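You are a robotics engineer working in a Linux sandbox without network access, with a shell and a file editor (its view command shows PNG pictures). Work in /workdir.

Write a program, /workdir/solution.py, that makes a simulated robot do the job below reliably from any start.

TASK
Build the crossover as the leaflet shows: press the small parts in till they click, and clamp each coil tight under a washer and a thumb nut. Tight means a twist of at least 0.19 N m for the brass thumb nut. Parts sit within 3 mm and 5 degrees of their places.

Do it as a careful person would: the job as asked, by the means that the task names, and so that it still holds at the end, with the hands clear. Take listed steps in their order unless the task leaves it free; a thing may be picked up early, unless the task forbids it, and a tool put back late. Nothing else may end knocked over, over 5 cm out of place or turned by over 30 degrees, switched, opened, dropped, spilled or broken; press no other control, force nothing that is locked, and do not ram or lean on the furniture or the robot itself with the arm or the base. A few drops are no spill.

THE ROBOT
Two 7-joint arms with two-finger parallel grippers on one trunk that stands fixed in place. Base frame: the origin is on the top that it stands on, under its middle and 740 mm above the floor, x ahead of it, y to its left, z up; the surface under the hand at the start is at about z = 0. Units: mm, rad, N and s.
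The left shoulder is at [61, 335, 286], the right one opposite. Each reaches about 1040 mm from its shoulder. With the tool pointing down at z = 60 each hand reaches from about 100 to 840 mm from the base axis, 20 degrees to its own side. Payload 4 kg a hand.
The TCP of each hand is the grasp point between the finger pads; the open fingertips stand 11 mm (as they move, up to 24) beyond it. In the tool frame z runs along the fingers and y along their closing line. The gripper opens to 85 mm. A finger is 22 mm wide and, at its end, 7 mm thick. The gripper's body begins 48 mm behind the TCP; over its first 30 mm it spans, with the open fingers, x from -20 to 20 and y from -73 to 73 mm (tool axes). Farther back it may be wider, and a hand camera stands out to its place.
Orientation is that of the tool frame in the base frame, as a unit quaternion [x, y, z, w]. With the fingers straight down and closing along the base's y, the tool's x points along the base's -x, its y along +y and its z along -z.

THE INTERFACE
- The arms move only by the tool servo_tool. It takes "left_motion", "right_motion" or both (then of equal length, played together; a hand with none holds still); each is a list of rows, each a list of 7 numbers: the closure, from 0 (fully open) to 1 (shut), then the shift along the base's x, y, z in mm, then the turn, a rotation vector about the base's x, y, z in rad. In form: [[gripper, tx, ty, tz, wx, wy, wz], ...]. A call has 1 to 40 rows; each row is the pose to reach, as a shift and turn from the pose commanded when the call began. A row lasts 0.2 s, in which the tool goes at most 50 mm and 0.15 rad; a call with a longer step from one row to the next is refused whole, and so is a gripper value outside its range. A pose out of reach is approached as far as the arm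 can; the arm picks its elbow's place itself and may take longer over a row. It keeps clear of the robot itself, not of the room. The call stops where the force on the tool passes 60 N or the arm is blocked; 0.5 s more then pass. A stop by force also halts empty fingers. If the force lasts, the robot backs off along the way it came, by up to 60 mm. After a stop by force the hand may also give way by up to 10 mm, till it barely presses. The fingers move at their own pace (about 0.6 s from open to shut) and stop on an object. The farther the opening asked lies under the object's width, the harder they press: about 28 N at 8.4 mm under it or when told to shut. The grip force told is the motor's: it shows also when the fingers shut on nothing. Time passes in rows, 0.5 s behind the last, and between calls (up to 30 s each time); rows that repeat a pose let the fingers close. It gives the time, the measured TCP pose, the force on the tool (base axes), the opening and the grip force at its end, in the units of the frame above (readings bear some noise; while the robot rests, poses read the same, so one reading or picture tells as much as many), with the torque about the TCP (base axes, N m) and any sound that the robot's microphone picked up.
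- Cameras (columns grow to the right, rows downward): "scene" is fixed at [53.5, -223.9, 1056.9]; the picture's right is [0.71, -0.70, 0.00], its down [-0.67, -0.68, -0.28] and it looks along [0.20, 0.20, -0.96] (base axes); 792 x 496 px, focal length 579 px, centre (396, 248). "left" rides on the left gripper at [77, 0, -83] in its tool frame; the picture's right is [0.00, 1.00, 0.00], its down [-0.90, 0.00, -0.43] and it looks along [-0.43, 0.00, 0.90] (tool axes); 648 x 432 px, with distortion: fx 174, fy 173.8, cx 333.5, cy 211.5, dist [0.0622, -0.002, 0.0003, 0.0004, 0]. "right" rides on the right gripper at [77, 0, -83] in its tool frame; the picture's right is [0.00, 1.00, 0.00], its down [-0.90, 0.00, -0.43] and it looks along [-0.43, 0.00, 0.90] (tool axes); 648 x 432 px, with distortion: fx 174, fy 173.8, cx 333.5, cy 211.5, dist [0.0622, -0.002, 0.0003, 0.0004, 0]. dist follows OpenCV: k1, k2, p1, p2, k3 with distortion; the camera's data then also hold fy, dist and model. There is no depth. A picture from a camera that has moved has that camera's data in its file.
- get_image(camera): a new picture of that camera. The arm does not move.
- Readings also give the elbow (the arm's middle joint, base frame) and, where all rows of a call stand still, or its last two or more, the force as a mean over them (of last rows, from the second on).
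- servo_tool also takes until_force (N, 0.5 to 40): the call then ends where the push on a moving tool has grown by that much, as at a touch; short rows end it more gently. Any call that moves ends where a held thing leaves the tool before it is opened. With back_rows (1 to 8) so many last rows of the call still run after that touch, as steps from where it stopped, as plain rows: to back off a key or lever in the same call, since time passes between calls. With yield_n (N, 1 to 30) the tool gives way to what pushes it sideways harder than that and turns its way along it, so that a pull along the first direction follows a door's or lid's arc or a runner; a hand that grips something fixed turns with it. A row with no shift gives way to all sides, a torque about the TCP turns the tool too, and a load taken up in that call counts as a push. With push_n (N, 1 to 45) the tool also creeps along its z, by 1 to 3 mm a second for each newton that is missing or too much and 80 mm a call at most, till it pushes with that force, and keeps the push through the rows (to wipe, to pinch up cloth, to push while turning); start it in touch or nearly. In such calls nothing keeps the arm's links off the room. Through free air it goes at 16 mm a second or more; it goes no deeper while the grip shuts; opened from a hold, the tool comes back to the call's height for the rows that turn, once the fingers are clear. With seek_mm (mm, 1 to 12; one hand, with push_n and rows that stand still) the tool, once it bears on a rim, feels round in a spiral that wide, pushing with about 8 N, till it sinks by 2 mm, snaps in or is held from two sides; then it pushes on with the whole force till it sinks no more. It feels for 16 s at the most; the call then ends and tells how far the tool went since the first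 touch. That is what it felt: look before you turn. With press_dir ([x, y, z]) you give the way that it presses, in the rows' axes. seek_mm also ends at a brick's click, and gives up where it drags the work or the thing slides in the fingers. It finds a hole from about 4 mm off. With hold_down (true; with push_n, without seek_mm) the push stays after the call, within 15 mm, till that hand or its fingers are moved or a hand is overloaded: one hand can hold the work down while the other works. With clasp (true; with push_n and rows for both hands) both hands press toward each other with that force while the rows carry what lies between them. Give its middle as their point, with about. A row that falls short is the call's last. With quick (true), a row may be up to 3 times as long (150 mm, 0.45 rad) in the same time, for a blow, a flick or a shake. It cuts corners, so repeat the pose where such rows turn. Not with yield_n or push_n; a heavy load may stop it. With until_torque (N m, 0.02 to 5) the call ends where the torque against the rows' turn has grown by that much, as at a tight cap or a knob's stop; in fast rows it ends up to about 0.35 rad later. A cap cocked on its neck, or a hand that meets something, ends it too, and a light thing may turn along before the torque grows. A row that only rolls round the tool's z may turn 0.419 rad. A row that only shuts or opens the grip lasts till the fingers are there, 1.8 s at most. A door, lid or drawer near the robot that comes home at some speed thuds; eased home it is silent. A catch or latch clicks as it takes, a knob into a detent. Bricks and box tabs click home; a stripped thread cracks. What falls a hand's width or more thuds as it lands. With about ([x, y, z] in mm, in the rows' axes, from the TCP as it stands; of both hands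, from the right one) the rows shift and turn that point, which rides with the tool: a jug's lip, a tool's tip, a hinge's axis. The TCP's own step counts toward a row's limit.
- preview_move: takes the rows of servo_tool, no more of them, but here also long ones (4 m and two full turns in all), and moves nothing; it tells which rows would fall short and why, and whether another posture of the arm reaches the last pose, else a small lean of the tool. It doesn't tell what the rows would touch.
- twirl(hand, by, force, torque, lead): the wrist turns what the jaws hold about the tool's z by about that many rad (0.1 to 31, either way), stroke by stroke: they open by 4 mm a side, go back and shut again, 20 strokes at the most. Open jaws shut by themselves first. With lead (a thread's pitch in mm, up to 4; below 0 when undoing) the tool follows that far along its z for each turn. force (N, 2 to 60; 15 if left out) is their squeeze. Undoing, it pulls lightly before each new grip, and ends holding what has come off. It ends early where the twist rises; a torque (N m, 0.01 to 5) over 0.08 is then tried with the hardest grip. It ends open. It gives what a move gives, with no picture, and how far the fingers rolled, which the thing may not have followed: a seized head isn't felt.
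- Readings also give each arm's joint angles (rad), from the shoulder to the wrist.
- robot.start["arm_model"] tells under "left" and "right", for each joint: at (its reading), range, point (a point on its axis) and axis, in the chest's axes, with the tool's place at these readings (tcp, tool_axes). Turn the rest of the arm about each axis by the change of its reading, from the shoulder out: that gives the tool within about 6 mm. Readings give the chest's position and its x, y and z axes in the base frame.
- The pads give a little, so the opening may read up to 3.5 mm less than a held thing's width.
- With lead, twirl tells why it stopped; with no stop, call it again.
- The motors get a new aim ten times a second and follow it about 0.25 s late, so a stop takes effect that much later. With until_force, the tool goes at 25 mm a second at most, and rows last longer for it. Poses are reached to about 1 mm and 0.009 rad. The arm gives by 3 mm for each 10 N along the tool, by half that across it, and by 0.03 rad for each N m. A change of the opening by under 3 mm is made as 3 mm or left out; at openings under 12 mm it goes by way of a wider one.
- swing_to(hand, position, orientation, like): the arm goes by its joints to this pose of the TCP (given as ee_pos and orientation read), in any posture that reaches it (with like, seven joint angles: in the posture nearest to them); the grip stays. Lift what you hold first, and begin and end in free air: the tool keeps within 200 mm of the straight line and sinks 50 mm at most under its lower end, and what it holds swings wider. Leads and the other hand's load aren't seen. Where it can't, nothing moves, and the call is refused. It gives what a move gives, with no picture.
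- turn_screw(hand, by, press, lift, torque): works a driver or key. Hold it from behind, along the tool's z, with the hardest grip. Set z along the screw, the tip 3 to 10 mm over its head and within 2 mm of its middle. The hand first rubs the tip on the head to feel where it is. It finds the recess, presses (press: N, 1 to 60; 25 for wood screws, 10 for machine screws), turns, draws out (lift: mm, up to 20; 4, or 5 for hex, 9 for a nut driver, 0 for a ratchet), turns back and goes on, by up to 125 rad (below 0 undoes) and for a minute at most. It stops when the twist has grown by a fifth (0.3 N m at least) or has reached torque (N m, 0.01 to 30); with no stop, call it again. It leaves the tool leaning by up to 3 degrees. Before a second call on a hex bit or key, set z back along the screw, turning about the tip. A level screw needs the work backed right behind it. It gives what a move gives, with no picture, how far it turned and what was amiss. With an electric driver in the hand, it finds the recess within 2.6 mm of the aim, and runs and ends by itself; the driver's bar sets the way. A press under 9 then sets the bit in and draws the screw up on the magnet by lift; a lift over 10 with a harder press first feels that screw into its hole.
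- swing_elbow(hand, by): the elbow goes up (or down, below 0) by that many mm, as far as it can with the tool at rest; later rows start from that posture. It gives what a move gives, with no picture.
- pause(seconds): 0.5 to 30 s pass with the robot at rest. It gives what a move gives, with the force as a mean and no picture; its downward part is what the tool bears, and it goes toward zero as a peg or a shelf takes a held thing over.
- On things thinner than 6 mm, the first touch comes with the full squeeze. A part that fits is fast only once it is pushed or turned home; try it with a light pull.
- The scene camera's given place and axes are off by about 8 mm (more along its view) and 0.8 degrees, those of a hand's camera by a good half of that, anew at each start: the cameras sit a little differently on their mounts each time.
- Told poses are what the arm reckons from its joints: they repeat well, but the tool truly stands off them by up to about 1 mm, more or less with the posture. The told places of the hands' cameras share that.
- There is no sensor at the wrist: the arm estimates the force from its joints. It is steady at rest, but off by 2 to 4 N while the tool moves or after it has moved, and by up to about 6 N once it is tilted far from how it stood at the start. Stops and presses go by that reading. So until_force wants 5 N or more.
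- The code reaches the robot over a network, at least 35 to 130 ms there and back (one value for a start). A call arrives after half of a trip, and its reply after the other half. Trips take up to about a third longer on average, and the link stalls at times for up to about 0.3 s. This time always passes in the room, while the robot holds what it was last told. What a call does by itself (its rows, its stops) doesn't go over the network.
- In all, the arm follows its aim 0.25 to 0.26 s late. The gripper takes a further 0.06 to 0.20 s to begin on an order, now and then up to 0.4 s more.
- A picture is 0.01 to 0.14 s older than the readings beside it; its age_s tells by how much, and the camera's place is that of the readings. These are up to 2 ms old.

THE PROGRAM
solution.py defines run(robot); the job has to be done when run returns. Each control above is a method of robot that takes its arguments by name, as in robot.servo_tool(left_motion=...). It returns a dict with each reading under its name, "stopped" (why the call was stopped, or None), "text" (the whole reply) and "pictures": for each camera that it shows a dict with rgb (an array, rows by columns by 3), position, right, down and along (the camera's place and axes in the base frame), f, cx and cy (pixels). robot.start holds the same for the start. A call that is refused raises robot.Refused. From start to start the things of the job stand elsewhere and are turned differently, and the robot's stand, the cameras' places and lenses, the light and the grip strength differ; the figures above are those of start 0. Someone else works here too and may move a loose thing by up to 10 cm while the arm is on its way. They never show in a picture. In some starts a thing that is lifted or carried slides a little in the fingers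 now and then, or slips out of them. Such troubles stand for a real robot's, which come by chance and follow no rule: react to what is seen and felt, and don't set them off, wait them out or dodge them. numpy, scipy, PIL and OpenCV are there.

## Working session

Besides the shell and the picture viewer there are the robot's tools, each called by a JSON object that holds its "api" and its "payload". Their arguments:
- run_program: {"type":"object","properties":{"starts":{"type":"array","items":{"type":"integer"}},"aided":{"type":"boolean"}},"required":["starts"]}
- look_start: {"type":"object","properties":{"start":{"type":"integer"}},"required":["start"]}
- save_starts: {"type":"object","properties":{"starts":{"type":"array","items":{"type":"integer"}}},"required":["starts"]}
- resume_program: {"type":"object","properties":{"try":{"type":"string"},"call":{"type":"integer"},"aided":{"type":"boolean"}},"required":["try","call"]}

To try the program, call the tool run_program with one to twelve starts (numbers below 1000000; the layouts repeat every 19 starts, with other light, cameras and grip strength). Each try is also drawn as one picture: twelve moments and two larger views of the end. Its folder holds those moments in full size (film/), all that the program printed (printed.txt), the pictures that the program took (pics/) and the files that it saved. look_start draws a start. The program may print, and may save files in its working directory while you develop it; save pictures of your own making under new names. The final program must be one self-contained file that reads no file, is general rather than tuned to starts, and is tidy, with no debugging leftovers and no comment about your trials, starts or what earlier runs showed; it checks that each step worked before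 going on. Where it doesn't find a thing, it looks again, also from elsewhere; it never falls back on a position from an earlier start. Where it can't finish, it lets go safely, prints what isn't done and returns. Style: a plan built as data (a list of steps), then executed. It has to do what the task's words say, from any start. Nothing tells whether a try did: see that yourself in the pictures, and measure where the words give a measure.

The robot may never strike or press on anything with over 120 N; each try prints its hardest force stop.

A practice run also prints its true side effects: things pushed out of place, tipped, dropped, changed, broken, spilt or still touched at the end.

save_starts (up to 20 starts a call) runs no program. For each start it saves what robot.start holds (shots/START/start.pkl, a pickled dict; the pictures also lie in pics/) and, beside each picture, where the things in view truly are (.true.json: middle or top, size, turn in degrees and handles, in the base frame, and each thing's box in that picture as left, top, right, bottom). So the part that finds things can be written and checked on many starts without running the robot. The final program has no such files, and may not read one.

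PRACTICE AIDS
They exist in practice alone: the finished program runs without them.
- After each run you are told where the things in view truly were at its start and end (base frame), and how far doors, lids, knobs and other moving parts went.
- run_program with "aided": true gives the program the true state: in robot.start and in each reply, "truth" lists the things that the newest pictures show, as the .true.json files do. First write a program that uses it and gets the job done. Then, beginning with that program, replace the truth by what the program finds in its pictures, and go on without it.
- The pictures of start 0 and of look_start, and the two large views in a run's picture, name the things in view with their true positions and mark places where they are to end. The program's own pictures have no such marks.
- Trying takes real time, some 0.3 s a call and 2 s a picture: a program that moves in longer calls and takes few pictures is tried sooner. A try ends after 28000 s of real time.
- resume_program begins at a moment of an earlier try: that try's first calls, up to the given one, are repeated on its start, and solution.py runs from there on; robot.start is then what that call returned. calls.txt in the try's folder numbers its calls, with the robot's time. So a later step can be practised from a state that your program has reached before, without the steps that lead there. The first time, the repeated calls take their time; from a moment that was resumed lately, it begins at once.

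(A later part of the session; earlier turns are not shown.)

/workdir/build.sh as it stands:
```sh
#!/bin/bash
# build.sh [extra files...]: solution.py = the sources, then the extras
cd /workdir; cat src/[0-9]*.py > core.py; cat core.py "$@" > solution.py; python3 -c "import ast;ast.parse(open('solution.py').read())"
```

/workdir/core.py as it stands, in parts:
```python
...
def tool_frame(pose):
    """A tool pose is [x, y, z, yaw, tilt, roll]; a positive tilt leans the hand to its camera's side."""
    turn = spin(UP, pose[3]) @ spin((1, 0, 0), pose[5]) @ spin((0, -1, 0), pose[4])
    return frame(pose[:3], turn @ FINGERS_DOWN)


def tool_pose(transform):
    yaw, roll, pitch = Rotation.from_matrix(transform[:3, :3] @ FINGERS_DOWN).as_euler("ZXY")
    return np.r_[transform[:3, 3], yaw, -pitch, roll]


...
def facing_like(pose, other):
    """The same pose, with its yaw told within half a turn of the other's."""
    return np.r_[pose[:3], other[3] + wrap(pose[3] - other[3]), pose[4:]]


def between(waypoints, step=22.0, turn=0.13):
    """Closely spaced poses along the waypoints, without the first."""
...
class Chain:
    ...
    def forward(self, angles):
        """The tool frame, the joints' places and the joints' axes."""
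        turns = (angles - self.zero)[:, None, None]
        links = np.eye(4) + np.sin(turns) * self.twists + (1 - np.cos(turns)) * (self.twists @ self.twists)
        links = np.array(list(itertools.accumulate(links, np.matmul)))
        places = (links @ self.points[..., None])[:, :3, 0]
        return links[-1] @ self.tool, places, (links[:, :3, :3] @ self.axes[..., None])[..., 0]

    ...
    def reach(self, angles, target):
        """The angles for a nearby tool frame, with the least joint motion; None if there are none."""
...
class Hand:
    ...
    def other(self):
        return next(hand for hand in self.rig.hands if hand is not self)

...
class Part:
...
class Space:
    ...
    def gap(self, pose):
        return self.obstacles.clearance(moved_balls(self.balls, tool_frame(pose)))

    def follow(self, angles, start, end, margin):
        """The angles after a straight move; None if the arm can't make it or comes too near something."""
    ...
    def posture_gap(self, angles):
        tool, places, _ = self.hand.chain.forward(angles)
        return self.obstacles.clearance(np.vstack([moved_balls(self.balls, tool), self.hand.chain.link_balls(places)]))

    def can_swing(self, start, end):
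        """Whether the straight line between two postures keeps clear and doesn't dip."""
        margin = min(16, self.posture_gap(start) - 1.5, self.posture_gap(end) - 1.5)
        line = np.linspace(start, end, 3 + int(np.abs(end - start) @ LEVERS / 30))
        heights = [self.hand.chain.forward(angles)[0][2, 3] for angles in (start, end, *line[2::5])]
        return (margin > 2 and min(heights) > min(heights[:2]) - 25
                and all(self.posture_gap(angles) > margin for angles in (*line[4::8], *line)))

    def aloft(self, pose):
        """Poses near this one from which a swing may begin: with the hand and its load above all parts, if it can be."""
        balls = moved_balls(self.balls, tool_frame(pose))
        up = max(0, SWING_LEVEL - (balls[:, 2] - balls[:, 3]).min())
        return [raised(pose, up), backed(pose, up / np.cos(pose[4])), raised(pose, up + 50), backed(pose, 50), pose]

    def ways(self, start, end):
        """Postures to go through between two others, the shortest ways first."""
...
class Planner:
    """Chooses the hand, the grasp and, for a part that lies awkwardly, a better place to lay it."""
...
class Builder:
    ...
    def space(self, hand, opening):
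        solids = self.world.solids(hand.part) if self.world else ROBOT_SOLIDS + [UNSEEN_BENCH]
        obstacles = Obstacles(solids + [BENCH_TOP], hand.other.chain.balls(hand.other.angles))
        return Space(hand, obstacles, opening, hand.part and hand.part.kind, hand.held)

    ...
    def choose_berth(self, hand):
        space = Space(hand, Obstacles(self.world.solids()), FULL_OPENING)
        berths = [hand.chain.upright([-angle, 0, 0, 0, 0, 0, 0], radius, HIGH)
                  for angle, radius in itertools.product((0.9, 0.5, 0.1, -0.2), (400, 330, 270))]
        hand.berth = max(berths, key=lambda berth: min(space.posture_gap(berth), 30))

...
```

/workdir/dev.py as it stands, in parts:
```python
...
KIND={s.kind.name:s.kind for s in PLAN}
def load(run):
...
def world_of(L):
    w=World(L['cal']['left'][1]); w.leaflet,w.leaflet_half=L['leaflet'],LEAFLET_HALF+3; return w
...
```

```bash
cd /workdir && tail -n 40 runs/025_start33/trace.txt | cut -c1-260
```

```text
236 463.2 [1.1] r go<fingertips_click<press_in<try_step (2, array([ 1.  , -0.4 ,  0.23, 30.15,  0.  ,  0.01,  0.  ]))  -> [383.5   37.3   80.9   -3.14  -0.01   0.  ] j7 -0.7 w 0.0 F [-2.1, 0.9, -0.5] Tz -0.07   
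237 464.0 [0.7] r go<fingertips_click<press_in<try_step (1, array([ 1.  ,  0.4 ,  1.13,  0.55,  0.  ,  0.01, -0.  ]))  -> [384.8   38.8   81.6    3.14   0.    -0.  ] j7 -0.7 w 0.0 F [0.5, 0.6, -1.8] Tz -0.02   
238 465.9 [1.4] r go<press_in<try_step<do (6, array([ 0.33, 22.7 ,  0.07, -8.25,  0.  ,  0.65,  0.  ]))  -> [406.9   38.5   72.9    3.13   0.66  -0.  ] j7 -0.5 w 56.8 F [-0.8, 0.4, -0.7] Tz -0.22   
239 468.3 [1.5] r feel_to<press_in<try_step (9, array([  0.33,   0.  ,   0.  , -36.  ,   0.  ,   0.  ,   0.  ])) {'until_force': 10} -> [407.    39.    37.1    3.13   0.66  -0.  ] j7 -0.5 w 56.8 F [1.7, -0.9, -0.3] Tz -0.12   
240 469.9 [2.0] r set_opening<grips<press_in<try_step (1, array([1., 0., 0., 0., 0., 0., 0.]))  -> [407.1   39.1   37.2    3.13   0.66  -0.  ] j7 -0.5 w 47.9 F [1.3, -0.8, 0.9] Tz -0.12   
TROUBLE the resistor doesn't click in
241 471.7 [2.4] r rise<free_hands<do (6, array([ 1.  ,  0.5 ,  0.6 , 67.8 ,  0.  ,  0.  , -0.01]))  -> [407.3   39.8  104.7    3.13   0.66  -0.  ] j7 -0.6 w 47.9 F [-0.2, -0.3, -0.5] Tz -0.13   
242 475.2 [4.7] r swing<drive<carry<lay_down<free_hands None  -> [ 335.   -209.6   339.3    -3.04    0.      0.  ] j7 -0.3 w 47.9 F [0.1, 1.3, -0.8] Tz 0.15   
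243 479.5 [4.8] r swing<drive<carry<lay_down<free_hands None  -> [ 571.6  -218.6   191.7    -2.22   -0.35    0.51] j7 -0.2 w 47.9 F [-2.0, 0.0, 0.4] Tz 0.27   
244 483.9 [5.7] r swing<drive<carry<lay_down<free_hands None  -> [224.7  -50.   101.5   -1.05  -0.92  -0.  ] j7 -0.1 w 47.9 F [1.6, -0.8, -0.3] Tz 0.05   
245 484.9 [1.4] r go<drive<carry<lay_down (2, array([  1.,   0.,   0., -36.,   0.,   0.,   0.]))  -> [225.   -50.3   64.8   -1.05  -0.92  -0.  ] j7 0.1 w 47.9 F [-1.3, 0.7, -0.8] Tz 0.02   
246 487.4 [3.3] r feel_to<lay_down<free_hands (10, array([  1. ,   0. ,   0. , -36.5,   0. ,   0. ,   0. ])) {'until_force': 8} -> [225.2  -50.6   28.7   -1.05  -0.92  -0.  ] j7 0.2 w 47.9 F [-0.6, 0.7, 2.3] Tz 0.01   
247 488.6 [1.2] r set_opening<let_go<lay_down<free_hands (1, array([0.33, 0.  , 0.  , 0.  , 0.  , 0.  , 0.  ]))  -> [225.2  -50.6   28.6   -1.05  -0.92  -0.  ] j7 0.2 w 56.8 F [-0.8, 0.6, 0.7] Tz 0.02   
248 489.8 [0.9] r rise<lay_down<free_hands<do (3, array([ 0.33,  0.24, -0.42, 35.9 , -0.  ,  0.  , -0.  ]))  -> [225.   -51.3   64.2   -1.05  -0.92  -0.  ] j7 0.1 w 56.8 F [0.3, 0.3, -0.4] Tz 0.08   
   pick right at [220. -41.   6.] yaw/tilt [-1.05 -0.92] w 48 rank 4.1 rest None
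249 490.8 [0.9] r go<drive<pick (2, array([ 0.33, -0.2 , -0.7 , 27.18, -0.  , -0.  , -0.  ]))  -> [224.9  -51.6   91.9   -1.05  -0.92  -0.  ] j7 -0.0 w 56.8 F [-1.2, 1.1, -0.8] Tz -0.06   
250 491.8 [0.8] r set_opening<drive<pick (1, array([0.27, 0.  , 0.  , 0.  , 0.  , 0.  , 0.  ]))  -> [224.9  -51.6   91.8   -1.05  -0.92  -0.  ] j7 -0.0 w 62.1 F [-0.7, 0.8, -1.2] Tz -0.02   
251 492.6 [0.6] r swing<drive<pick<try_step None  -> [224.8  -50.    91.7   -1.05  -0.92  -0.  ] j7 -0.1 w 62.1 F [-0.5, 0.4, -3.0] Tz -0.03   
252 493.5 [0.7] r go<drive<pick (2, array([  0.27,   0.  ,   0.  , -32.37,   0.  ,   0.  ,   0.  ]))  -> [224.6  -50.9   59.2   -1.05  -0.92  -0.  ] j7 0.1 w 62.1 F [-0.5, -1.1, 0.4] Tz -0.26   
    UPDATE 1 1.1s 191MB ['resistor new[209. -23.   6.]'] 
254 496.0 [1.3] r rise<free_hands<do (4, array([ 0.27, -0.39, -0.66, 45.72, -0.  ,  0.  , -0.  ]))  -> [224.1  -51.   105.5   -1.05  -0.92  -0.  ] j7 -0.1 w 62.1 F [-0.7, 0.1, 1.9] Tz -0.11   
   pick right at [209. -23.   6.] yaw/tilt [-4.19 -0.92] w 48 rank 2.3 rest None
255 496.9 [0.6] r set_opening<drive<pick (1, array([0.27, 0.  , 0.  , 0.  , 0.  , 0.  , 0.  ]))  -> [224.2  -50.9  105.1   -1.05  -0.92  -0.  ] j7 -0.1 w 62.1 F [-0.7, 0.2, 1.6] Tz -0.11   
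256 500.6 [3.1] r swing<drive<pick<try_step None  -> [ 526.1  -238.    136.7    -2.14   -0.33    0.4 ] j7 -0.1 w 62.1 F [-0.1, 1.6, 0.3] Tz -0.02   
257 504.1 [2.6] r swing<drive<pick<try_step None  -> [ 353.5  -268.2   229.3    -3.04    0.      0.  ] j7 -0.1 w 62.1 F [-0.8, 1.1, 0.5] Tz 0.03   
258 508.8 [2.7] r swing<drive<pick<try_step None  -> [ 312.   -129.3   161.1     2.64   -0.11    0.44] j7 -1.5 w 62.1 F [-0.4, -0.5, 1.9] Tz 0.01   
259 513.4 [3.0] r swing<drive<pick<try_step None  -> [203.7  -14.3   91.9    2.1   -0.92   0.  ] j7 -2.8 w 62.1 F [-2.4, -0.5, 0.0] Tz 0.39   
260 514.3 [0.7] r go<drive<pick (2, array([  0.27,   0.  ,   0.  , -32.37,   0.  ,   0.  ,   0.  ]))  -> [203.7  -13.9   59.3    2.1   -0.92   0.  ] j7 -2.8 w 62.1 F [-2.9, -1.2, 3.4] Tz 0.37   
    UPDATE 1 2.1s 191MB [] 
262 517.3 [2.2] r go<pick<try_step (1, array([ 0.27,  1.08, -0.84, -8.  ,  0.  ,  0.  ,  0.  ]))  -> [204.8  -14.8   51.2    2.1   -0.92   0.01] j7 -2.8 w 62.1 F [-1.6, -0.3, 2.0] Tz 0.27   
263 519.4 [1.8] r feel_to<pick (8, array([  0.27,   0.  ,   0.  , -28.  ,   0.  ,   0.  ,   0.  ])) {'until_force': 10} -> [205.   -15.6   23.4    2.1   -0.92   0.01] j7 -2.8 w 62.1 F [0.4, 0.4, 0.8] Tz 0.0   
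264 520.9 [1.5] r set_opening<grips<pick (1, array([1., 0., 0., 0., 0., 0., 0.]))  -> [205.   -15.4   22.9    2.1   -0.92  -0.  ] j7 -2.8 w 47.9 F [0.0, 0.7, 0.0] Tz 0.05   
265 522.1 [1.5] r rise<pick<try_step (3, array([ 1.  , -0.02, -0.27, 35.62,  0.  , -0.  ,  0.  ]))  -> [205.   -15.7   59.     2.1   -0.92  -0.  ] j7 -2.8 w 47.9 F [0.0, 0.2, 0.5] Tz 0.09   
TROUBLE there is no way to bring the resistor to R2
266 523.5 [1.8] r rise<free_hands<do (4, array([ 1. ,  0. , -0.3, 46.1,  0. ,  0. ,  0. ]))  -> [205.3  -15.6  105.4    2.1   -0.92  -0.  ] j7 -2.7 w 47.9 F [0.0, -1.3, 0.5] Tz 0.13   
267 558.1 [36.2] r feel_to<put_down_here<stand_clear (20, array([  1.  ,   0.22,   0.07, -77.78,   0.  ,   0.  ,   0.  ])) {'until_force': 8} -> [204.9  -15.6   26.8    2.1   -0.92  -0.  ] j7 -2.8 w 47.9 F [0.5, -0.5, 0.7] Tz 0.14   
268 559.4 [2.3] r feel_to<put_down_here<stand_clear (7, array([  1.  ,   0.08,   0.03, -27.22,   0.  ,   0.  ,   0.  ])) {'until_force': 8} -> [204.7  -15.1   22.9    2.1   -0.92  -0.  ] j7 -2.8 w 47.9 F [-1.2, 1.7, 2.6] Tz 0.1 stopped in row 4 (right hand): t
269 560.5 [1.1] r set_opening<let_go<put_down_here<stand_clear (1, array([0.33, 0.  , 0.  , 0.  , 0.  , 0.  , 0.  ]))  -> [205.3  -16.    22.8    2.1   -0.92  -0.  ] j7 -2.8 w 56.8 F [-1.9, 1.6, 1.9] Tz 0.2   
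270 561.7 [0.8] r rise<put_down_here<stand_clear<run (3, array([ 0.33,  0.6 , -0.9 , 35.9 ,  0.  ,  0.  ,  0.  ]))  -> [206.   -17.    58.5    2.1   -0.92  -0.  ] j7 -2.8 w 56.8 F [0.0, 2.7, 1.0] Tz -0.04   
TROUBLE the right hand has no way out of the other's way
```

```bash
cd /workdir && cat fake.py; cat fk.sh; cat xtruth.py
```

```text
"""Kinematic stand-in for the robot, to try the planner on all layouts."""
import sys,time,io,contextlib,pickle,numpy as np,core
from core import *
with contextlib.redirect_stdout(io.StringIO()):
    from t5 import things,bpose
np.set_printoptions(suppress=True,linewidth=160,precision=2)
exec(open('/workdir/xtruth.py').read())
class Fake:
    class Refused(Exception): pass
    def __init__(s,n):
        s.start=pickle.load(open(f'shots/{n}/start.pkl','rb')); s.r={k:v for k,v in s.start.items() if k!='pictures'}
        s.ch={h:Chain(s.start,h) for h in('left','right')}; s.q={h:np.array(s.start[h+'_joint angles']) for h in s.ch}; s.t=0; s.calls=0; s.pics=0
        s.T={h:frame(s.r[h+'_ee_pos'],Rotation.from_quat(s.r[h+'_orientation']).as_matrix()) for h in s.ch}; s.width=None
    def out(s,h,**k):
        s.r=dict(s.r,stopped=None,heard='snap'); s.r.update(k); s.calls+=1
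        s.r[h+'_ee_pos']=s.T[h][:3,3].tolist(); s.r[h+'_orientation']=Rotation.from_matrix(s.T[h][:3,:3]).as_quat().tolist(); s.r[h+'_joint angles']=s.q[h].tolist(); return s.r
    def servo_tool(s,left_motion=None,right_motion=None,**k):
        h='left' if left_motion else 'right'; rows=left_motion or right_motion; T0=s.T[h].copy(); assert len(rows)<=40
        c=s.ch[h]; lo,hi=c.low,c.high; c.allows=lambda q:(q>lo).all() and (q<hi).all()
        for r in rows:
            T=frame(T0[:3,3]+r[1:4],cv2.Rodrigues(np.array(r[4:]))[0]@T0[:3,:3])
            assert np.linalg.norm(T[:3,3]-s.T[h][:3,3])<=50 and np.linalg.norm(turn_between(T[:3,:3],s.T[h][:3,:3]))<=.15
            q=c.reach(s.q[h],T)
            if q is None: print('   UNREACHABLE',h,tool_pose(T),s.q[h]); break
            s.q[h],s.T[h]=q,T; s.t+=.2
        c.low,c.high=lo,hi; s.t+=.5
        w=85*(1-rows[-1][0])
        if w>1: s.width=None
        s.r[h+'_grip_width']=s.width if w<1 and s.width else w
        return s.out(h)
    def swing_to(s,hand,position,orientation,like):
        s.t+=.7+np.abs(np.array(like)-s.q[hand]).max()/.345
        s.q[hand]=np.array(like); s.T[hand]=frame(position,Rotation.from_quat(orientation).as_matrix())
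        assert np.linalg.norm(s.ch[hand].forward(s.q[hand])[0][:3,3]-position)<3
        return s.out(hand)
    def twirl(s,hand,**k): return s.out(hand,stopped='twist')
def trial(n,seed=0,verbose=True):
    rng=np.random.default_rng(seed); rob=Fake(n); bp=bpose(n); B=level_frame(bp[0],bp[1],0,bp[2]); TH=things(n)
    def look(h): rob.pics+=1; return type('V',(),{})()
    core.Hand.look=look; core.find_board=lambda v:B; core.calibrate=lambda v,b:(CAMERA_MOUNT,B)
    lf=[o for o in TH if o['name']=='leaflet' and abs(apply(inverse(B),o['centre'])[0])<200]
    core.find_leaflet=lambda w,v: level_frame(*lf[0]['centre'][:2],0,np.radians(lf[0]['yaw'])) if lf else B@frame((0,240,0))
    parts=[truth_part(o) for o in TH if kind_of(o)]
    def upd(w,v):
        if not w.parts:
            w.parts=parts
            if seed:
                for p in parts:
                    for _ in range(50):
                        a=rng.uniform(0,6.28); q=p.middle+rng.uniform(20,100)*level(a); P=resting_place(p.kind,q[0],q[1],rng.uniform(0,6.28))
                        pts=with_radius(apply(P,outer_points(p.kind)),0); pts[:,2]=np.maximum(pts[:,2],5)
                        l=apply(inverse(B),q)
                        if Obstacles(w.solids(p)).clearance(pts)>8 and q[0]>60 and -420<l[0]<430 and l[1]>-400: p.place=P; break
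    core.update_parts=upd; core.measure_part=lambda w,p,v:True; core.measure_held=lambda h,v,first=False:h.held; core.is_seated=lambda p,v:True
    b=Builder(rob); t0=time.time(); b.prepare(); notes=[f'prep {time.time()-t0:.0f}s/{rob.pics}p']
    ch=b.planner.choose
    def choose(step):
        t=time.time()
        try: m=ch(step)
        except Trouble as e:
            pickle.dump((b.rig.readings,b.world,step,[{k:v for k,v in vars(h).items() if k!='rig'} for h in b.rig.hands]),open(f'v/fail_{n}_{seed}_{step.kind.name[:4]}.pkl','wb')); raise KeyError(f'{time.time()-t:.0f}s')
        rob.width=m.grasp.width
        notes.append(f"{'' if m.rest is None else '*'}{m.hand.name[0]}:{step.kind.name.split()[0][:4]}"+(f"(t{m.grasp.pose[4]:.1f} r{m.grasp.rank:.1f})" if m.grasp.rank<2.5 else '')+(f'[{time.time()-t:.0f}s]' if time.time()-t>3 else '')); return m
    b.planner.choose=choose
    so=core.Hand.set_opening
    def seto(h,o):
        if o==0: rob.width=b_last[0]
        so(h,o)
    b_last=[0]; pk=b.pick
    def pick(m): b_last[0]=m.grasp.width; return pk(m)
    b.pick=pick; core.Hand.set_opening=seto; core.ATTEMPTS=5; bad=0
    for step in PLAN:
        if not b.world.loose(step.kind): notes.append('none'); continue
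        try: b.do(step)
        except (Trouble,KeyError) as t: notes.append(f'FAIL {t} {step.kind.name} {[p.middle for p in b.world.loose(step.kind)]}'); bad+=1; break
    b.stand_clear(); core.Hand.set_opening=so
    print(n,seed,f'{time.time()-t0:.0f}s sim {rob.t:.0f} calls {rob.calls} pics {rob.pics}',' '.join(notes),flush=True); return bad
if __name__=='__main__':
    seed=int(sys.argv[1])
    for n in sys.argv[2:]:
        try: trial(int(n),seed)
        except Trouble as e: print(n,'CRASH',e)
export OPENBLAS_NUM_THREADS=1; cd /workdir; ./build.sh
timeout 560 python3 fake.py $1 0 1 2 3 4 5 6 7 8 9 > v/f1.txt 2>&1 &
timeout 560 python3 fake.py $1 10 11 12 13 14 15 16 17 18 > v/f2.txt 2>&1; wait; cat v/f1.txt v/f2.txt | uniq | cut -c1-420

KINDS={'blue cap':BLUE,'yellow cap':YELLOW,'red cap':RED,'fuse':FUSE,'resistor':RESISTOR,'plug':PLUG,'large copper':LARGE_COIL,'small copper':SMALL_COIL,'clamp washer':WASHER,'thumb nut':NUT}
def kind_of(o): return next((k for n,k in KINDS.items() if n in o['name']),None)
def truth_part(o):
    k=kind_of(o); c=np.array(o['centre']); y=np.radians(o['yaw'])
    if k.shape=='block':
        P=level_frame(*c,y)@frame((0,0,0),spin((1,0,0),np.radians(o['tilt'])))@frame((0,0,4))
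        if abs(o['tilt']-90)<3: P[2,3]=round((c[2]-k.size[1]/2)/12)*12+k.size[1]/2
    else:
        P=level_frame(*c,y); h=k.size[2]/2; z=round((c[2]-h)/12)*12+h
        if abs(z-c[2])<.8: P[2,3]=z
        elif k.shape=='tube' and c[2]-h<11: P=P@frame((0,0,0),spin((0,1,0),-np.radians(o['tilt'])))
    return Part(k,P)
```

```bash
cd /workdir && cat > t34.py <<'EOF'
from dev import *
class R:
    class Refused(Exception): pass
def builder(run, poses, vi=-1):
    L,vs=load(run); v=vs[vi]; r=R(); r.start=dict(L['start']); b=Builder(r)
    for h in b.rig.hands: (h.mount,h.board)=L['cal'][h.name]
    b.world=world_of(L); b.planner=Planner(b.rig,b.world)
    for h in b.rig.hands: b.choose_berth(h)
    for n,p,f in v.parts:
        q=Part(KIND[n],p); q.fitting=f; b.world.parts.append(q)
    def put(h,q,w):
        T=h.chain.forward(q)[0]; d=b.rig.readings
        d[h.name+'_ee_pos']=T[:3,3]; d[h.name+'_orientation']=Rotation.from_matrix(T[:3,:3]).as_quat(); d[h.name+'_joint angles']=q; d[h.name+'_grip_width']=w
    h=next(h for h in b.rig.hands if h.name==v.hand); put(h.other,v.other,85); q=v.angles; p0=tool_pose(h.chain.forward(q)[0])
    for p in between([p0]+[facing_like(np.array(p,float),p0) for p in poses[0]]): q=h.chain.reach(q,tool_frame(p)); assert q is not None,p
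    put(h,q,poses[1]); return b,h
if __name__=='__main__':
    b,h=builder('025_start31',([[300.6,-349.5,94.6,2.58,-1.04,0],[237.9,-378.3,141.7,2.21,-0.81,0.17]],0))
    sp=b.space(h,0); print(h.angles,h.chain.low,h.chain.high,h.berth,h.other.angles,h.other.berth); print('gap',sp.posture_gap(h.angles),sp.gap(h.pose),sp.posture_gap(h.berth))
    for r in sp.aloft(h.pose): print(r,sp.follow(h.angles,h.pose,r,4))
    for w in sp.ways(h.angles,h.berth): print([sp.can_swing(*l) for l in zip([h.angles]+w,w)],[round(sp.posture_gap(x)) for x in w])
    b,h=builder('025_start33',([[206,-17,58.5,2.1,-0.92,0]],56))
    sp=b.space(h,56); print(h.angles,h.berth,h.other.angles,h.other.berth); print('gap',sp.posture_gap(h.angles),sp.gap(h.pose),sp.posture_gap(h.berth))
    for r in sp.aloft(h.pose): print(r,sp.follow(h.angles,h.pose,r,4))
    for w in sp.ways(h.angles,h.berth): print([sp.can_swing(*l) for l in zip([h.angles]+w,w)],[round(sp.posture_gap(x)) for x in w])
EOF
python3 t34.py
```

```text
[ 1.38  0.79 -0.08  1.61 -1.37 -0.29  0.94] [-3.05 -2.2  -3.05  0.03 -3.05 -2.04 -3.05] [3.05 2.2  3.05 2.53 3.05 2.04 3.05] [ 0.2  -0.09  0.    1.86 -0.    1.38  0.  ] [-0.88  0.22  0.02  1.52 -0.    1.41  0.  ] [-0.9   0.22  0.    1.52 -0.    1.4   0.  ]
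gap 38.61290035095021 38.61290126812625 39.40148052805944
[ 237.78 -378.41  141.8     2.21   -0.81    0.17] [ 1.38  0.79 -0.08  1.61 -1.37 -0.29  0.94]
[ 237.78 -378.41  141.8     2.21   -0.81    0.17] [ 1.38  0.79 -0.08  1.61 -1.37 -0.29  0.94]
[ 237.78 -378.41  191.8     2.21   -0.81    0.17] [ 1.36  0.71 -0.11  1.57 -1.76 -0.31  1.34]
[ 220.87 -345.84  175.77    2.21   -0.81    0.17] [ 1.4   0.68 -0.08  1.71 -1.42 -0.31  0.96]
[ 237.78 -378.41  141.8     2.21   -0.81    0.17] [ 1.38  0.79 -0.08  1.61 -1.37 -0.29  0.94]
[True] [39]
[True, True] [60, 39]
[True, True] [60, 39]
[True, True] [60, 39]
[True, True] [60, 39]
[True, True] [60, 39]
[False, np.False_, np.False_] [60, -57, 39]
[False, np.False_, np.False_] [37, -3, 39]
[False, np.False_, np.False_] [57, -77, 39]
[False, True, True] [37, 23, 39]
[False, np.False_, np.False_] [60, -44, 39]
[False, True] [60, 39]
[False, True] [37, 39]
[False, True] [57, 39]
[False, True] [37, 39]
[False, True] [60, 39]
[np.False_, np.False_] [-57, 39]
[np.False_, np.False_] [-3, 39]
[np.False_, np.False_] [-77, 39]
[True, True] [23, 39]
[np.False_, np.False_] [-44, 39]
[False, True, np.False_, np.False_] [60, 60, -57, 39]
[False, True, np.False_, np.False_] [37, 60, -3, 39]
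[False, True, np.False_, np.False_] [57, 60, -77, 39]
[False, True, True, True] [37, 60, 23, 39]
[False, True, np.False_, np.False_] [60, 60, -44, 39]
[False, True, True, np.False_, np.False_] [60, 60, 60, -57, 39]
[False, True, True, np.False_, np.False_] [37, 60, 60, -3, 39]
[False, True, True, np.False_, np.False_] [57, 60, 60, -77, 39]
[False, True, True, True, True] [37, 60, 60, 23, 39]
[False, True, True, np.False_, np.False_] [60, 60, 60, -44, 39]
[ 1.56  1.01  0.05  1.56  0.42  1.41 -2.81] [-0.9   0.22  0.    1.52  0.    1.4   0.  ] [-0.89  0.21  0.01  1.53  0.    1.4  -0.  ] [-0.9   0.22  0.    1.52 -0.    1.4   0.  ]
gap 12.21532858408196 24.992643046898763 60.0
[205.97 -17.02  92.52   2.1   -0.92   0.  ] [ 1.56  0.94  0.05  1.57  0.42  1.46 -2.78]
[183.43  21.53  92.52   2.1   -0.92   0.  ] None
[205.97 -17.02 142.52   2.1   -0.92   0.  ] [ 1.56  0.85  0.05  1.56  0.42  1.55 -2.74]
[185.89  17.32  88.8    2.1   -0.92   0.  ] None
[205.97 -17.02  58.51   2.1   -0.92   0.  ] [ 1.56  1.01  0.05  1.56  0.42  1.41 -2.81]
[False] [60]
[True, True] [60, 60]
[True, True] [60, 60]
[True, False] [60, 60]
[True, True] [60, 60]
[True, True] [60, 60]
[True, True, True] [6, 60, 60]
[False, True, True] [9, 60, 60]
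[True, False, True] [8, 60, 60]
[False, True, True] [9, 60, 60]
[True, True, True] [6, 60, 60]
[True, True] [6, 60]
[False, True] [9, 60]
[True, True] [8, 60]
[False, True] [9, 60]
[True, True] [6, 60]
[False, True] [60, 60]
[True, True] [60, 60]
[False, True] [60, 60]
[True, True] [60, 60]
[False, True] [60, 60]
[True, True, True, True] [6, 60, 60, 60]
[False, True, True, True] [9, 60, 60, 60]
[True, True, False, True] [8, 60, 60, 60]
[False, True, True, True] [9, 60, 60, 60]
[True, True, True, True] [6, 60, 60, 60]
[True, True, True, False, True] [6, 60, 60, 60, 60]
[False, True, True, True, True] [9, 60, 60, 60, 60]
[True, True, True, False, True] [8, 60, 60, 60, 60]
[False, True, True, True, True] [9, 60, 60, 60, 60]
[True, True, True, True, True] [6, 60, 60, 60, 60]
```

```bash
cd /workdir && cat > t35.py <<'EOF'
from t34 import *
L,vs=load('025_start31')
for v in vs: print(v.call,v.hand,v.caller,v.other,v.angles)
EOF
python3 t35.py | tail -n 32; grep -n "park" runs/025_start31/trace.txt | cut -c1-200 | tail -n 8; cat runs/025_start31/printed.txt | tail -n 20; diff runs/025_start31/solution.py core.py | head -20
```

```text
25 right calibrate_hand [ 0.22 -0.09  0.02  1.86  0.    1.37 -0.01] [ 0.96  0.55 -0.07  1.86  0.06  0.74  2.89]
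27 right calibrate_hand [ 0.22 -0.09  0.02  1.86  0.    1.37 -0.01] [ 1.07  0.41 -0.03  2.29  0.84  0.15  2.05]
29 right calibrate_hand [ 0.22 -0.09  0.02  1.86  0.    1.37 -0.01] [ 0.77  0.61 -0.07  1.81 -0.23  0.95  2.48]
31 right calibrate_hand [ 0.22 -0.09  0.02  1.86  0.    1.37 -0.01] [ 1.06  0.44  0.05  1.94 -0.03  0.76  1.75]
33 right calibrate_hand [ 0.22 -0.09  0.02  1.86  0.    1.37 -0.01] [ 1.05  0.5  -0.03  1.96  0.02  0.68  1.29]
35 right calibrate_hand [ 0.22 -0.09  0.02  1.86  0.    1.37 -0.01] [ 0.99  0.41 -0.02  2.15 -0.05  0.48  0.38]
37 right look_over [ 0.22 -0.09  0.02  1.86  0.    1.37 -0.01] [ 0.48  0.02 -0.09  2.42 -0.09  0.78  2.45]
39 right look_over [ 0.22 -0.09  0.02  1.86  0.    1.37 -0.01] [-0.01  0.28  0.02  2.07 -0.03  0.89  3.  ]
41 right look_over [ 0.22 -0.09  0.02  1.86  0.    1.37 -0.01] [ 0.22  0.59 -0.01  1.54 -0.04  1.1   2.75]
43 right look_over [ 0.22 -0.09  0.02  1.86  0.    1.37 -0.01] [ 0.35  1.   -0.02  0.71 -0.03  1.51  2.59]
47 right look_over [ 0.22 -0.09  0.02  1.86  0.    1.37 -0.01] [ 0.62  0.58  0.02  1.57 -0.09  1.07  2.39]
52 left look_over [-0.87  0.21  0.04  1.53 -0.01  1.4   0.01] [ 1.48  0.64  0.02  1.45 -0.07  1.15  2.65]
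54 left look_over [-0.87  0.21  0.04  1.53 -0.01  1.4   0.01] [ 1.27  0.03 -0.04  2.4  -0.05  0.8   2.81]
57 left look_over [-0.87  0.21  0.04  1.53 -0.01  1.4   0.01] [ 0.32 -0.21 -0.06  2.24  0.04  1.2  -2.6 ]
60 left look_over [-0.87  0.21  0.04  1.53 -0.01  1.4   0.01] [ 0.65  0.31 -0.08  2.04 -0.04  0.88  2.58]
65 right pick [ 0.29 -0.09  0.09  1.86  0.01  1.37 -0.01] [ 0.12  0.41 -0.01  2.4   0.01  0.33 -0.22]
73 right over_seat [ 0.29 -0.09  0.09  1.86  0.01  1.37 -0.01] [ 1.06  0.53  0.02  2.11 -0.02  0.5   1.33]
89 right pick [ 0.29 -0.09  0.09  1.86  0.01  1.37 -0.01] [ 0.22  0.72  0.04  1.64 -0.04  0.78 -2.65]
97 right over_seat [ 0.29 -0.09  0.09  1.86  0.01  1.37 -0.01] [ 1.02  0.58 -0.    1.98  0.    0.58 -1.81]
110 right pick [ 0.29 -0.09  0.09  1.86  0.01  1.37 -0.01] [ 0.4   0.91  0.01  1.22 -0.01  1.01 -2.39]
119 right over_seat [ 0.29 -0.09  0.09  1.86  0.01  1.37 -0.01] [ 1.    0.64  0.01  1.82 -0.01  0.68 -1.77]
134 right pick [ 0.29 -0.09  0.09  1.86  0.01  1.37 -0.01] [ 0.23  0.77 -0.04  1.84 -0.94  0.73 -0.86]
151 left pick [-0.87  0.22  0.04  1.52 -0.01  1.4   0.01] [ 1.37  0.86 -0.01  2.21 -0.35 -0.86  0.04]
161 left over_seat [-0.87  0.22  0.04  1.52 -0.01  1.4   0.01] [ 0.41  0.69 -0.05  2.33 -1.08  0.67 -0.19]
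172 right pick [ 0.2  -0.09 -0.01  1.85  0.    1.38 -0.  ] [ 0.05  0.69 -0.01  1.75  0.01  0.7  -0.95]
187 right pick [ 0.2  -0.09 -0.01  1.86  0.    1.38 -0.  ] [ 0.39  0.97  0.02  1.67  0.52  1.33 -2.82]
195 right over_seat [ 0.2  -0.09 -0.01  1.85  0.    1.38 -0.  ] [ 0.79  0.98 -0.02  1.37 -0.01  1.44 -0.02]
205 right pick [ 0.2  -0.09 -0.01  1.85  0.    1.38 -0.  ] [ 0.25  0.89 -0.01  1.28  0.01  0.97  1.26]
213 right over_seat [ 0.2  -0.09 -0.01  1.85  0.    1.38 -0.  ] [ 0.81  0.49 -0.02  2.24  0.03  0.42  1.51]
229 left pick [-0.88  0.22  0.02  1.52 -0.    1.41  0.  ] [ 1.32  0.87 -0.02  2.43  0.09 -1.07  0.04]
239 left over_seat [-0.88  0.22  0.02  1.52 -0.    1.41  0.  ] [ 0.54  0.67 -0.07  2.36 -1.21  0.63 -0.2 ]
251 left pick [-0.88  0.22  0.02  1.52 -0.    1.41  0.  ] [ 1.56  1.09  0.02  1.5  -1.38 -0.81  0.63]
14:22 48.7 [2.2] l swing<drive<park<calibrate_hand<measure_bench None  -> [324.5  275.   334.4    2.95  -0.    -0.  ] j7 -0.0 w 85.1 F [0.6, 1.3, -1.5] Tz -0.04   
29:48 107.2 [5.4] r swing<drive<park<look_over<survey None  -> [ 501.9  -380.7   250.3    -2.11   -0.02   -0.05] j7 1.2 w 85.1 F [0.1, -0.7, 0.5] Tz -0.03   
30:49 111.5 [6.8] r swing<drive<park<look_over<survey None  -> [ 310.   -642.5   334.2     2.24   -0.      0.  ] j7 0.0 w 85.1 F [0.7, -0.9, 1.4] Tz 0.13   
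41:61 172.9 [17.7] l swing<drive<park<pick None  -> [324.7  274.9  334.8    2.95  -0.     0.  ] j7 -0.0 w 85.1 F [-0.9, -0.8, -1.0] Tz 0.01   
136:146 315.1 [2.6] r swing<drive<park<pick None  -> [ 310.   -642.9   334.3     2.24    0.     -0.  ] j7 0.0 w 57.0 F [0.6, 0.3, 0.4] Tz -0.17   
160:167 356.6 [3.3] l swing<drive<park<pick None  -> [325.1  274.9  334.6    2.94  -0.     0.  ] j7 0.0 w 57.3 F [0.5, -0.5, 0.6] Tz 0.17   
223:223 454.7 [2.6] r swing<drive<park<pick None  -> [ 444.1  -346.3   205.9    -2.42    0.      0.  ] j7 0.8 w 0.0 F [1.8, -1.2, 0.7] Tz 0.03   
224:224 457.6 [2.8] r swing<drive<park<pick None  -> [ 309.9  -643.3   334.7     2.24    0.      0.  ] j7 0.0 w 0.0 F [2.0, 0.6, 0.6] Tz 0.1   
OUT: the terminal plug slipped out of the fingers
OUT: the left hand has no way out of the other's way
OUT: the left hand has no way out of the other's way
OUT: the left hand has no way out of the other's way
OUT: the left hand has no way out of the other's way
OUT: the left hand has no way out of the other's way
Stopped: the terminal plug could not be fitted
the left hand has no way out of the other's way
Not done: terminal plug at OUT
Not done: large coil at left stud
Not done: small coil at right stud
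Not done: washer at left stud
Not done: washer at right stud
Not done: thumb nut at left stud
Not done: thumb nut at right stud
real 724 s; sim 520.3
1800,1902d1799
< 
< KINDS={'blue cap':BLUE,'yellow cap':YELLOW,'red cap':RED,'fuse':FUSE,'resistor':RESISTOR,'plug':PLUG,'large copper':LARGE_COIL,'small copper':SMALL_COIL,'clamp washer':WASHER,'thumb nut':NUT}
< def kind_of(o): return next((k for n,k in KINDS.items() if n in o['name']),None)
< def truth_part(o):
<     k=kind_of(o); c=np.array(o['centre']); y=np.radians(o['yaw'])
<     if k.shape=='block':
<         P=level_frame(*c,y)@frame((0,0,0),spin((1,0,0),np.radians(o['tilt'])))@frame((0,0,4))
<         if abs(o['tilt']-90)<3: P[2,3]=round((c[2]-k.size[1]/2)/12)*12+k.size[1]/2
<     else:
<         P=level_frame(*c,y); h=k.size[2]/2; z=round((c[2]-h)/12)*12+h
<         if abs(z-c[2])<.8: P[2,3]=z
<         elif k.shape=='tube' and c[2]-h<11: P=P@frame((0,0,0),spin((0,1,0),-np.radians(o['tilt'])))
<     return Part(k,P)
< 
< # ---- logging of every view, for offline work
< import pickle, sys, time as _time
< np.set_printoptions(suppress=True, linewidth=200, precision=2)
< LOG = dict(views=[], notes=[])
< _look = Hand.look
```

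```bash
cd /workdir && grep -n -B7 -A2 "fell short" runs/025_start41/trace.txt | cut -c1-330 | head -70; grep -h "REFUSED" runs/02[2345]_*/trace.txt | cut -c1-300 | sort | uniq -c | sort -rn | head
```

```text
262-260 520.5 [1.9] l set_opening<drive<pick (1, array([0.52, 0.  , 0.  , 0.  , 0.  , 0.  , 0.  ]))  -> [281.7  -12.3  104.4    1.57  -0.    -0.  ] j7 0.6 w 40.9 F [-0.7, 0.9, 0.4] Tz -0.08   
263-261 525.4 [4.0] l swing<drive<pick<try_step None  -> [ 130.7 -252.2   96.1    2.8    0.3    0. ] j7 -0.9 w 40.9 F [0.6, 1.3, -1.3] Tz 0.14   
264-262 526.5 [1.3] l go<drive<pick (2, array([  0.52,   0.  ,   0.  , -32.75,   0.  ,   0.  ,   0.  ]))  -> [ 130.8 -252.4   63.7    2.8    0.3    0. ] j7 -0.9 w 40.9 F [-0.3, 0.1, 0.1] Tz 0.0   
265-    UPDATE 1 1.1s 187MB ['terminal plug'] 
266-264 528.4 [1.5] l go<pick<try_step (1, array([ 0.52, -3.84,  1.11, -8.  ,  0.  ,  0.  ,  0.  ]))  -> [ 128.2 -251.5   59.5    2.8    0.3    0. ] j7 -0.9 w 40.9 F [0.0, -0.1, 0.8] Tz 0.05   {'left hand out of reach, approached as far as the arm can': "row 1 (row 1: the arm would meet the robot's body; short by 4.0 mm and 0.0 
267-265 529.1 [0.7] l go<pick<try_step (1, array([ 0.52, -1.45,  0.56, -3.86,  0.  ,  0.  ,  0.01]))  -> [ 128.5 -251.6   59.8    2.8    0.3    0. ] j7 -0.9 w 40.9 F [0.0, -0.1, 0.8] Tz 0.05   {'left hand out of reach, approached as far as the arm can': "row 1 (row 1: the arm would meet the robot's body; short by 4.0 mm and 0.0 
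268-266 529.9 [0.7] l go<pick<try_step (1, array([ 0.52, -1.75,  0.66, -4.16,  0.  ,  0.  ,  0.01]))  -> [ 128.5 -251.6   59.7    2.8    0.3    0. ] j7 -0.9 w 40.9 F [0.1, -0.1, 0.8] Tz 0.06   {'left hand out of reach, approached as far as the arm can': "row 1 (row 1: the arm would meet the robot's body; short by 5.0 mm and 0.0 
269:TROUBLE the left hand fell short
270-267 531.3 [1.0] l rise<free_hands<do (4, array([ 0.52,  0.  ,  0.  , 45.3 ,  0.  ,  0.  ,  0.  ]))  -> [ 129.  -251.5  104.6    2.8    0.3    0. ] j7 -0.9 w 40.9 F [-1.3, 0.3, -0.4] Tz -0.09   
271-268 534.8 [2.9] l swing<drive<park<look_over<search_near None  -> [547.5  185.5  239.2   -2.87   0.14   0.08] j7 -0.4 w 40.9 F [-0.2, -0.4, -1.5] Tz -0.05   
--
289-284 577.6 [1.5] l go<swing<drive<pick (6, array([   0.52, -106.4 ,  -50.46,  -17.59,    0.03,    0.05,   -0.11]))  -> [ 129.2  -249.9    96.1     2.79    0.3    -0.  ] j7 -1.0 w 40.9 F [1.4, 1.5, -0.2] Tz -0.02   
290-285 578.4 [0.9] l go<swing<drive<pick (1, array([ 0.52, -0.9 , -1.33,  0.29,  0.  ,  0.  ,  0.  ]))  -> [ 128.6  -251.     96.6     2.79    0.3    -0.  ] j7 -1.0 w 40.9 F [0.8, 0.5, -0.4] Tz 0.0   
291-286 579.6 [1.0] l go<drive<pick (2, array([  0.52,   0.  ,   0.  , -32.75,   0.  ,   0.  ,   0.  ]))  -> [ 129.   -250.9    63.5     2.79    0.3    -0.  ] j7 -1.0 w 40.9 F [-0.7, 1.0, 1.3] Tz 0.08   
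292-    UPDATE 1 1.3s 187MB [] 
293-288 581.7 [1.6] l go<pick<try_step (1, array([ 0.52, -1.31,  0.27, -8.  , -0.  ,  0.  ,  0.01]))  -> [ 129.2  -251.     62.9     2.79    0.3    -0.  ] j7 -1.0 w 40.9 F [-0.6, 0.1, 0.4] Tz 0.03   {'left hand out of reach, approached as far as the arm can': "row 1 (row 1: the arm would meet the robot's body; short by 7.0 mm an
294-289 582.5 [0.6] l go<pick<try_step (1, array([ 0.52, -2.21,  0.05, -7.26, -0.  ,  0.  ,  0.01]))  -> [ 129.2  -251.     63.1     2.79    0.3    -0.  ] j7 -1.0 w 40.9 F [-0.6, 0.1, 0.4] Tz 0.02   {'left hand out of reach, approached as far as the arm can': "row 1 (row 1: the arm would meet the robot's body; short by 8.0 mm an
295-290 583.2 [0.5] l go<pick<try_step (1, array([ 0.52, -2.21,  0.05, -7.46,  0.  ,  0.  ,  0.01]))  -> [ 129.2  -251.     63.      2.79    0.3    -0.  ] j7 -1.0 w 40.9 F [-0.6, 0.1, 0.4] Tz 0.03   {'left hand out of reach, approached as far as the arm can': "row 1 (row 1: the arm would meet the robot's body; short by 8.0 mm an
296:TROUBLE the left hand fell short
297-291 584.6 [0.9] l rise<free_hands<do (4, array([ 0.52,  0.  ,  0.  , 42.  ,  0.  ,  0.  ,  0.  ]))  -> [ 129.   -251.    104.9     2.79    0.3    -0.  ] j7 -1.0 w 40.9 F [0.1, 0.2, -1.0] Tz -0.15   
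298-292 588.0 [2.1] l swing<drive<park<look_over<search_near None  -> [548.5  185.8  235.9   -2.9    0.12   0.04] j7 -0.5 w 40.9 F [-0.9, -0.8, -1.1] Tz -0.19   
--
315-307 630.4 [1.6] l go<swing<drive<pick (6, array([   0.52, -106.74,  -50.78,  -17.49,    0.03,    0.05,   -0.11]))  -> [ 129.4  -250.3    96.8     2.81    0.3    -0.  ] j7 -1.0 w 40.9 F [-0.3, 0.7, 0.8] Tz 0.02   
316-308 631.2 [0.6] l go<swing<drive<pick (1, array([ 0.52, -1.21, -0.89, -0.41, -0.  ,  0.  , -0.  ]))  -> [ 128.8  -251.     96.5     2.8     0.3     0.01] j7 -1.0 w 40.9 F [-0.5, 0.9, 0.5] Tz 0.04   
317-309 632.1 [0.8] l go<drive<pick (2, array([  0.52,   0.  ,   0.  , -32.75,   0.  ,   0.  ,   0.  ]))  -> [ 128.7  -250.8    63.8     2.8     0.3     0.01] j7 -1.0 w 40.9 F [-0.6, 0.6, 1.6] Tz 0.03   
318-    UPDATE 1 1.3s 187MB [] 
319-311 634.3 [3.3] l go<pick<try_step (1, array([ 0.52, -1.54,  0.19, -8.  ,  0.  ,  0.  ,  0.02]))  -> [ 128.5  -250.6    61.8     2.81    0.3     0.  ] j7 -1.0 w 40.9 F [-0.4, 0.5, 2.0] Tz -0.04   {'left hand out of reach, approached as far as the arm can': "row 1 (row 1: the arm would meet the robot's body; short by 6.0 mm a
320-312 635.0 [0.6] l go<pick<try_step (1, array([ 0.52, -1.85, -0.4 , -6.16,  0.  , -0.  ,  0.02]))  -> [ 128.6  -250.7    62.1     2.81    0.3     0.01] j7 -1.0 w 40.9 F [-0.4, 0.6, 2.0] Tz -0.05   {'left hand out of reach, approached as far as the arm can': "row 1 (row 1: the arm would meet the robot's body; short by 6.0 mm a
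321-313 635.8 [0.8] l go<pick<try_step (1, array([ 0.52, -1.95, -0.3 , -6.46,  0.01, -0.  ,  0.02]))  -> [ 128.6  -250.7    62.      2.81    0.3     0.01] j7 -1.0 w 40.9 F [-0.4, 0.6, 2.0] Tz -0.03   {'left hand out of reach, approached as far as the arm can': "row 1 (row 1: the arm would meet the robot's body; short by 7.0 mm a
322:TROUBLE the left hand fell short
323-314 637.2 [1.2] l rise<free_hands<do (4, array([ 0.52,  0.  ,  0.  , 43.  ,  0.  ,  0.  ,  0.  ]))  -> [ 128.2  -250.3   104.8     2.81    0.3     0.01] j7 -1.0 w 40.9 F [-1.1, 0.7, -0.8] Tz 0.01   
324-315 641.3 [3.2] l swing<drive<park<look_over<search_near None  -> [547.4  185.8  235.9   -2.89   0.12   0.05] j7 -0.5 w 40.9 F [-0.5, 1.5, -0.2] Tz -0.02   
      1 402 swing_to REFUSED swing_to was refused: it found no way there; nothing moved
      1 324 swing_to REFUSED swing_to was refused: it found no way there; nothing moved
      1 301 swing_to REFUSED swing_to was refused: it found no way there; nothing moved
      1 281 swing_to REFUSED swing_to was refused: it found no way there; nothing moved
      1 278 swing_to REFUSED swing_to was refused: it found no way there; nothing moved
      1 179 swing_to REFUSED swing_to was refused: it found no way there; nothing moved
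      1 172 swing_to REFUSED swing_to was refused: it found no way there; nothing moved
      1 163 swing_to REFUSED swing_to was refused: it found no way there; nothing moved
      1 156 swing_to REFUSED swing_to was refused: it found no way there; nothing moved
      1 150 swing_to REFUSED swing_to was refused: it found no way there; nothing moved
```

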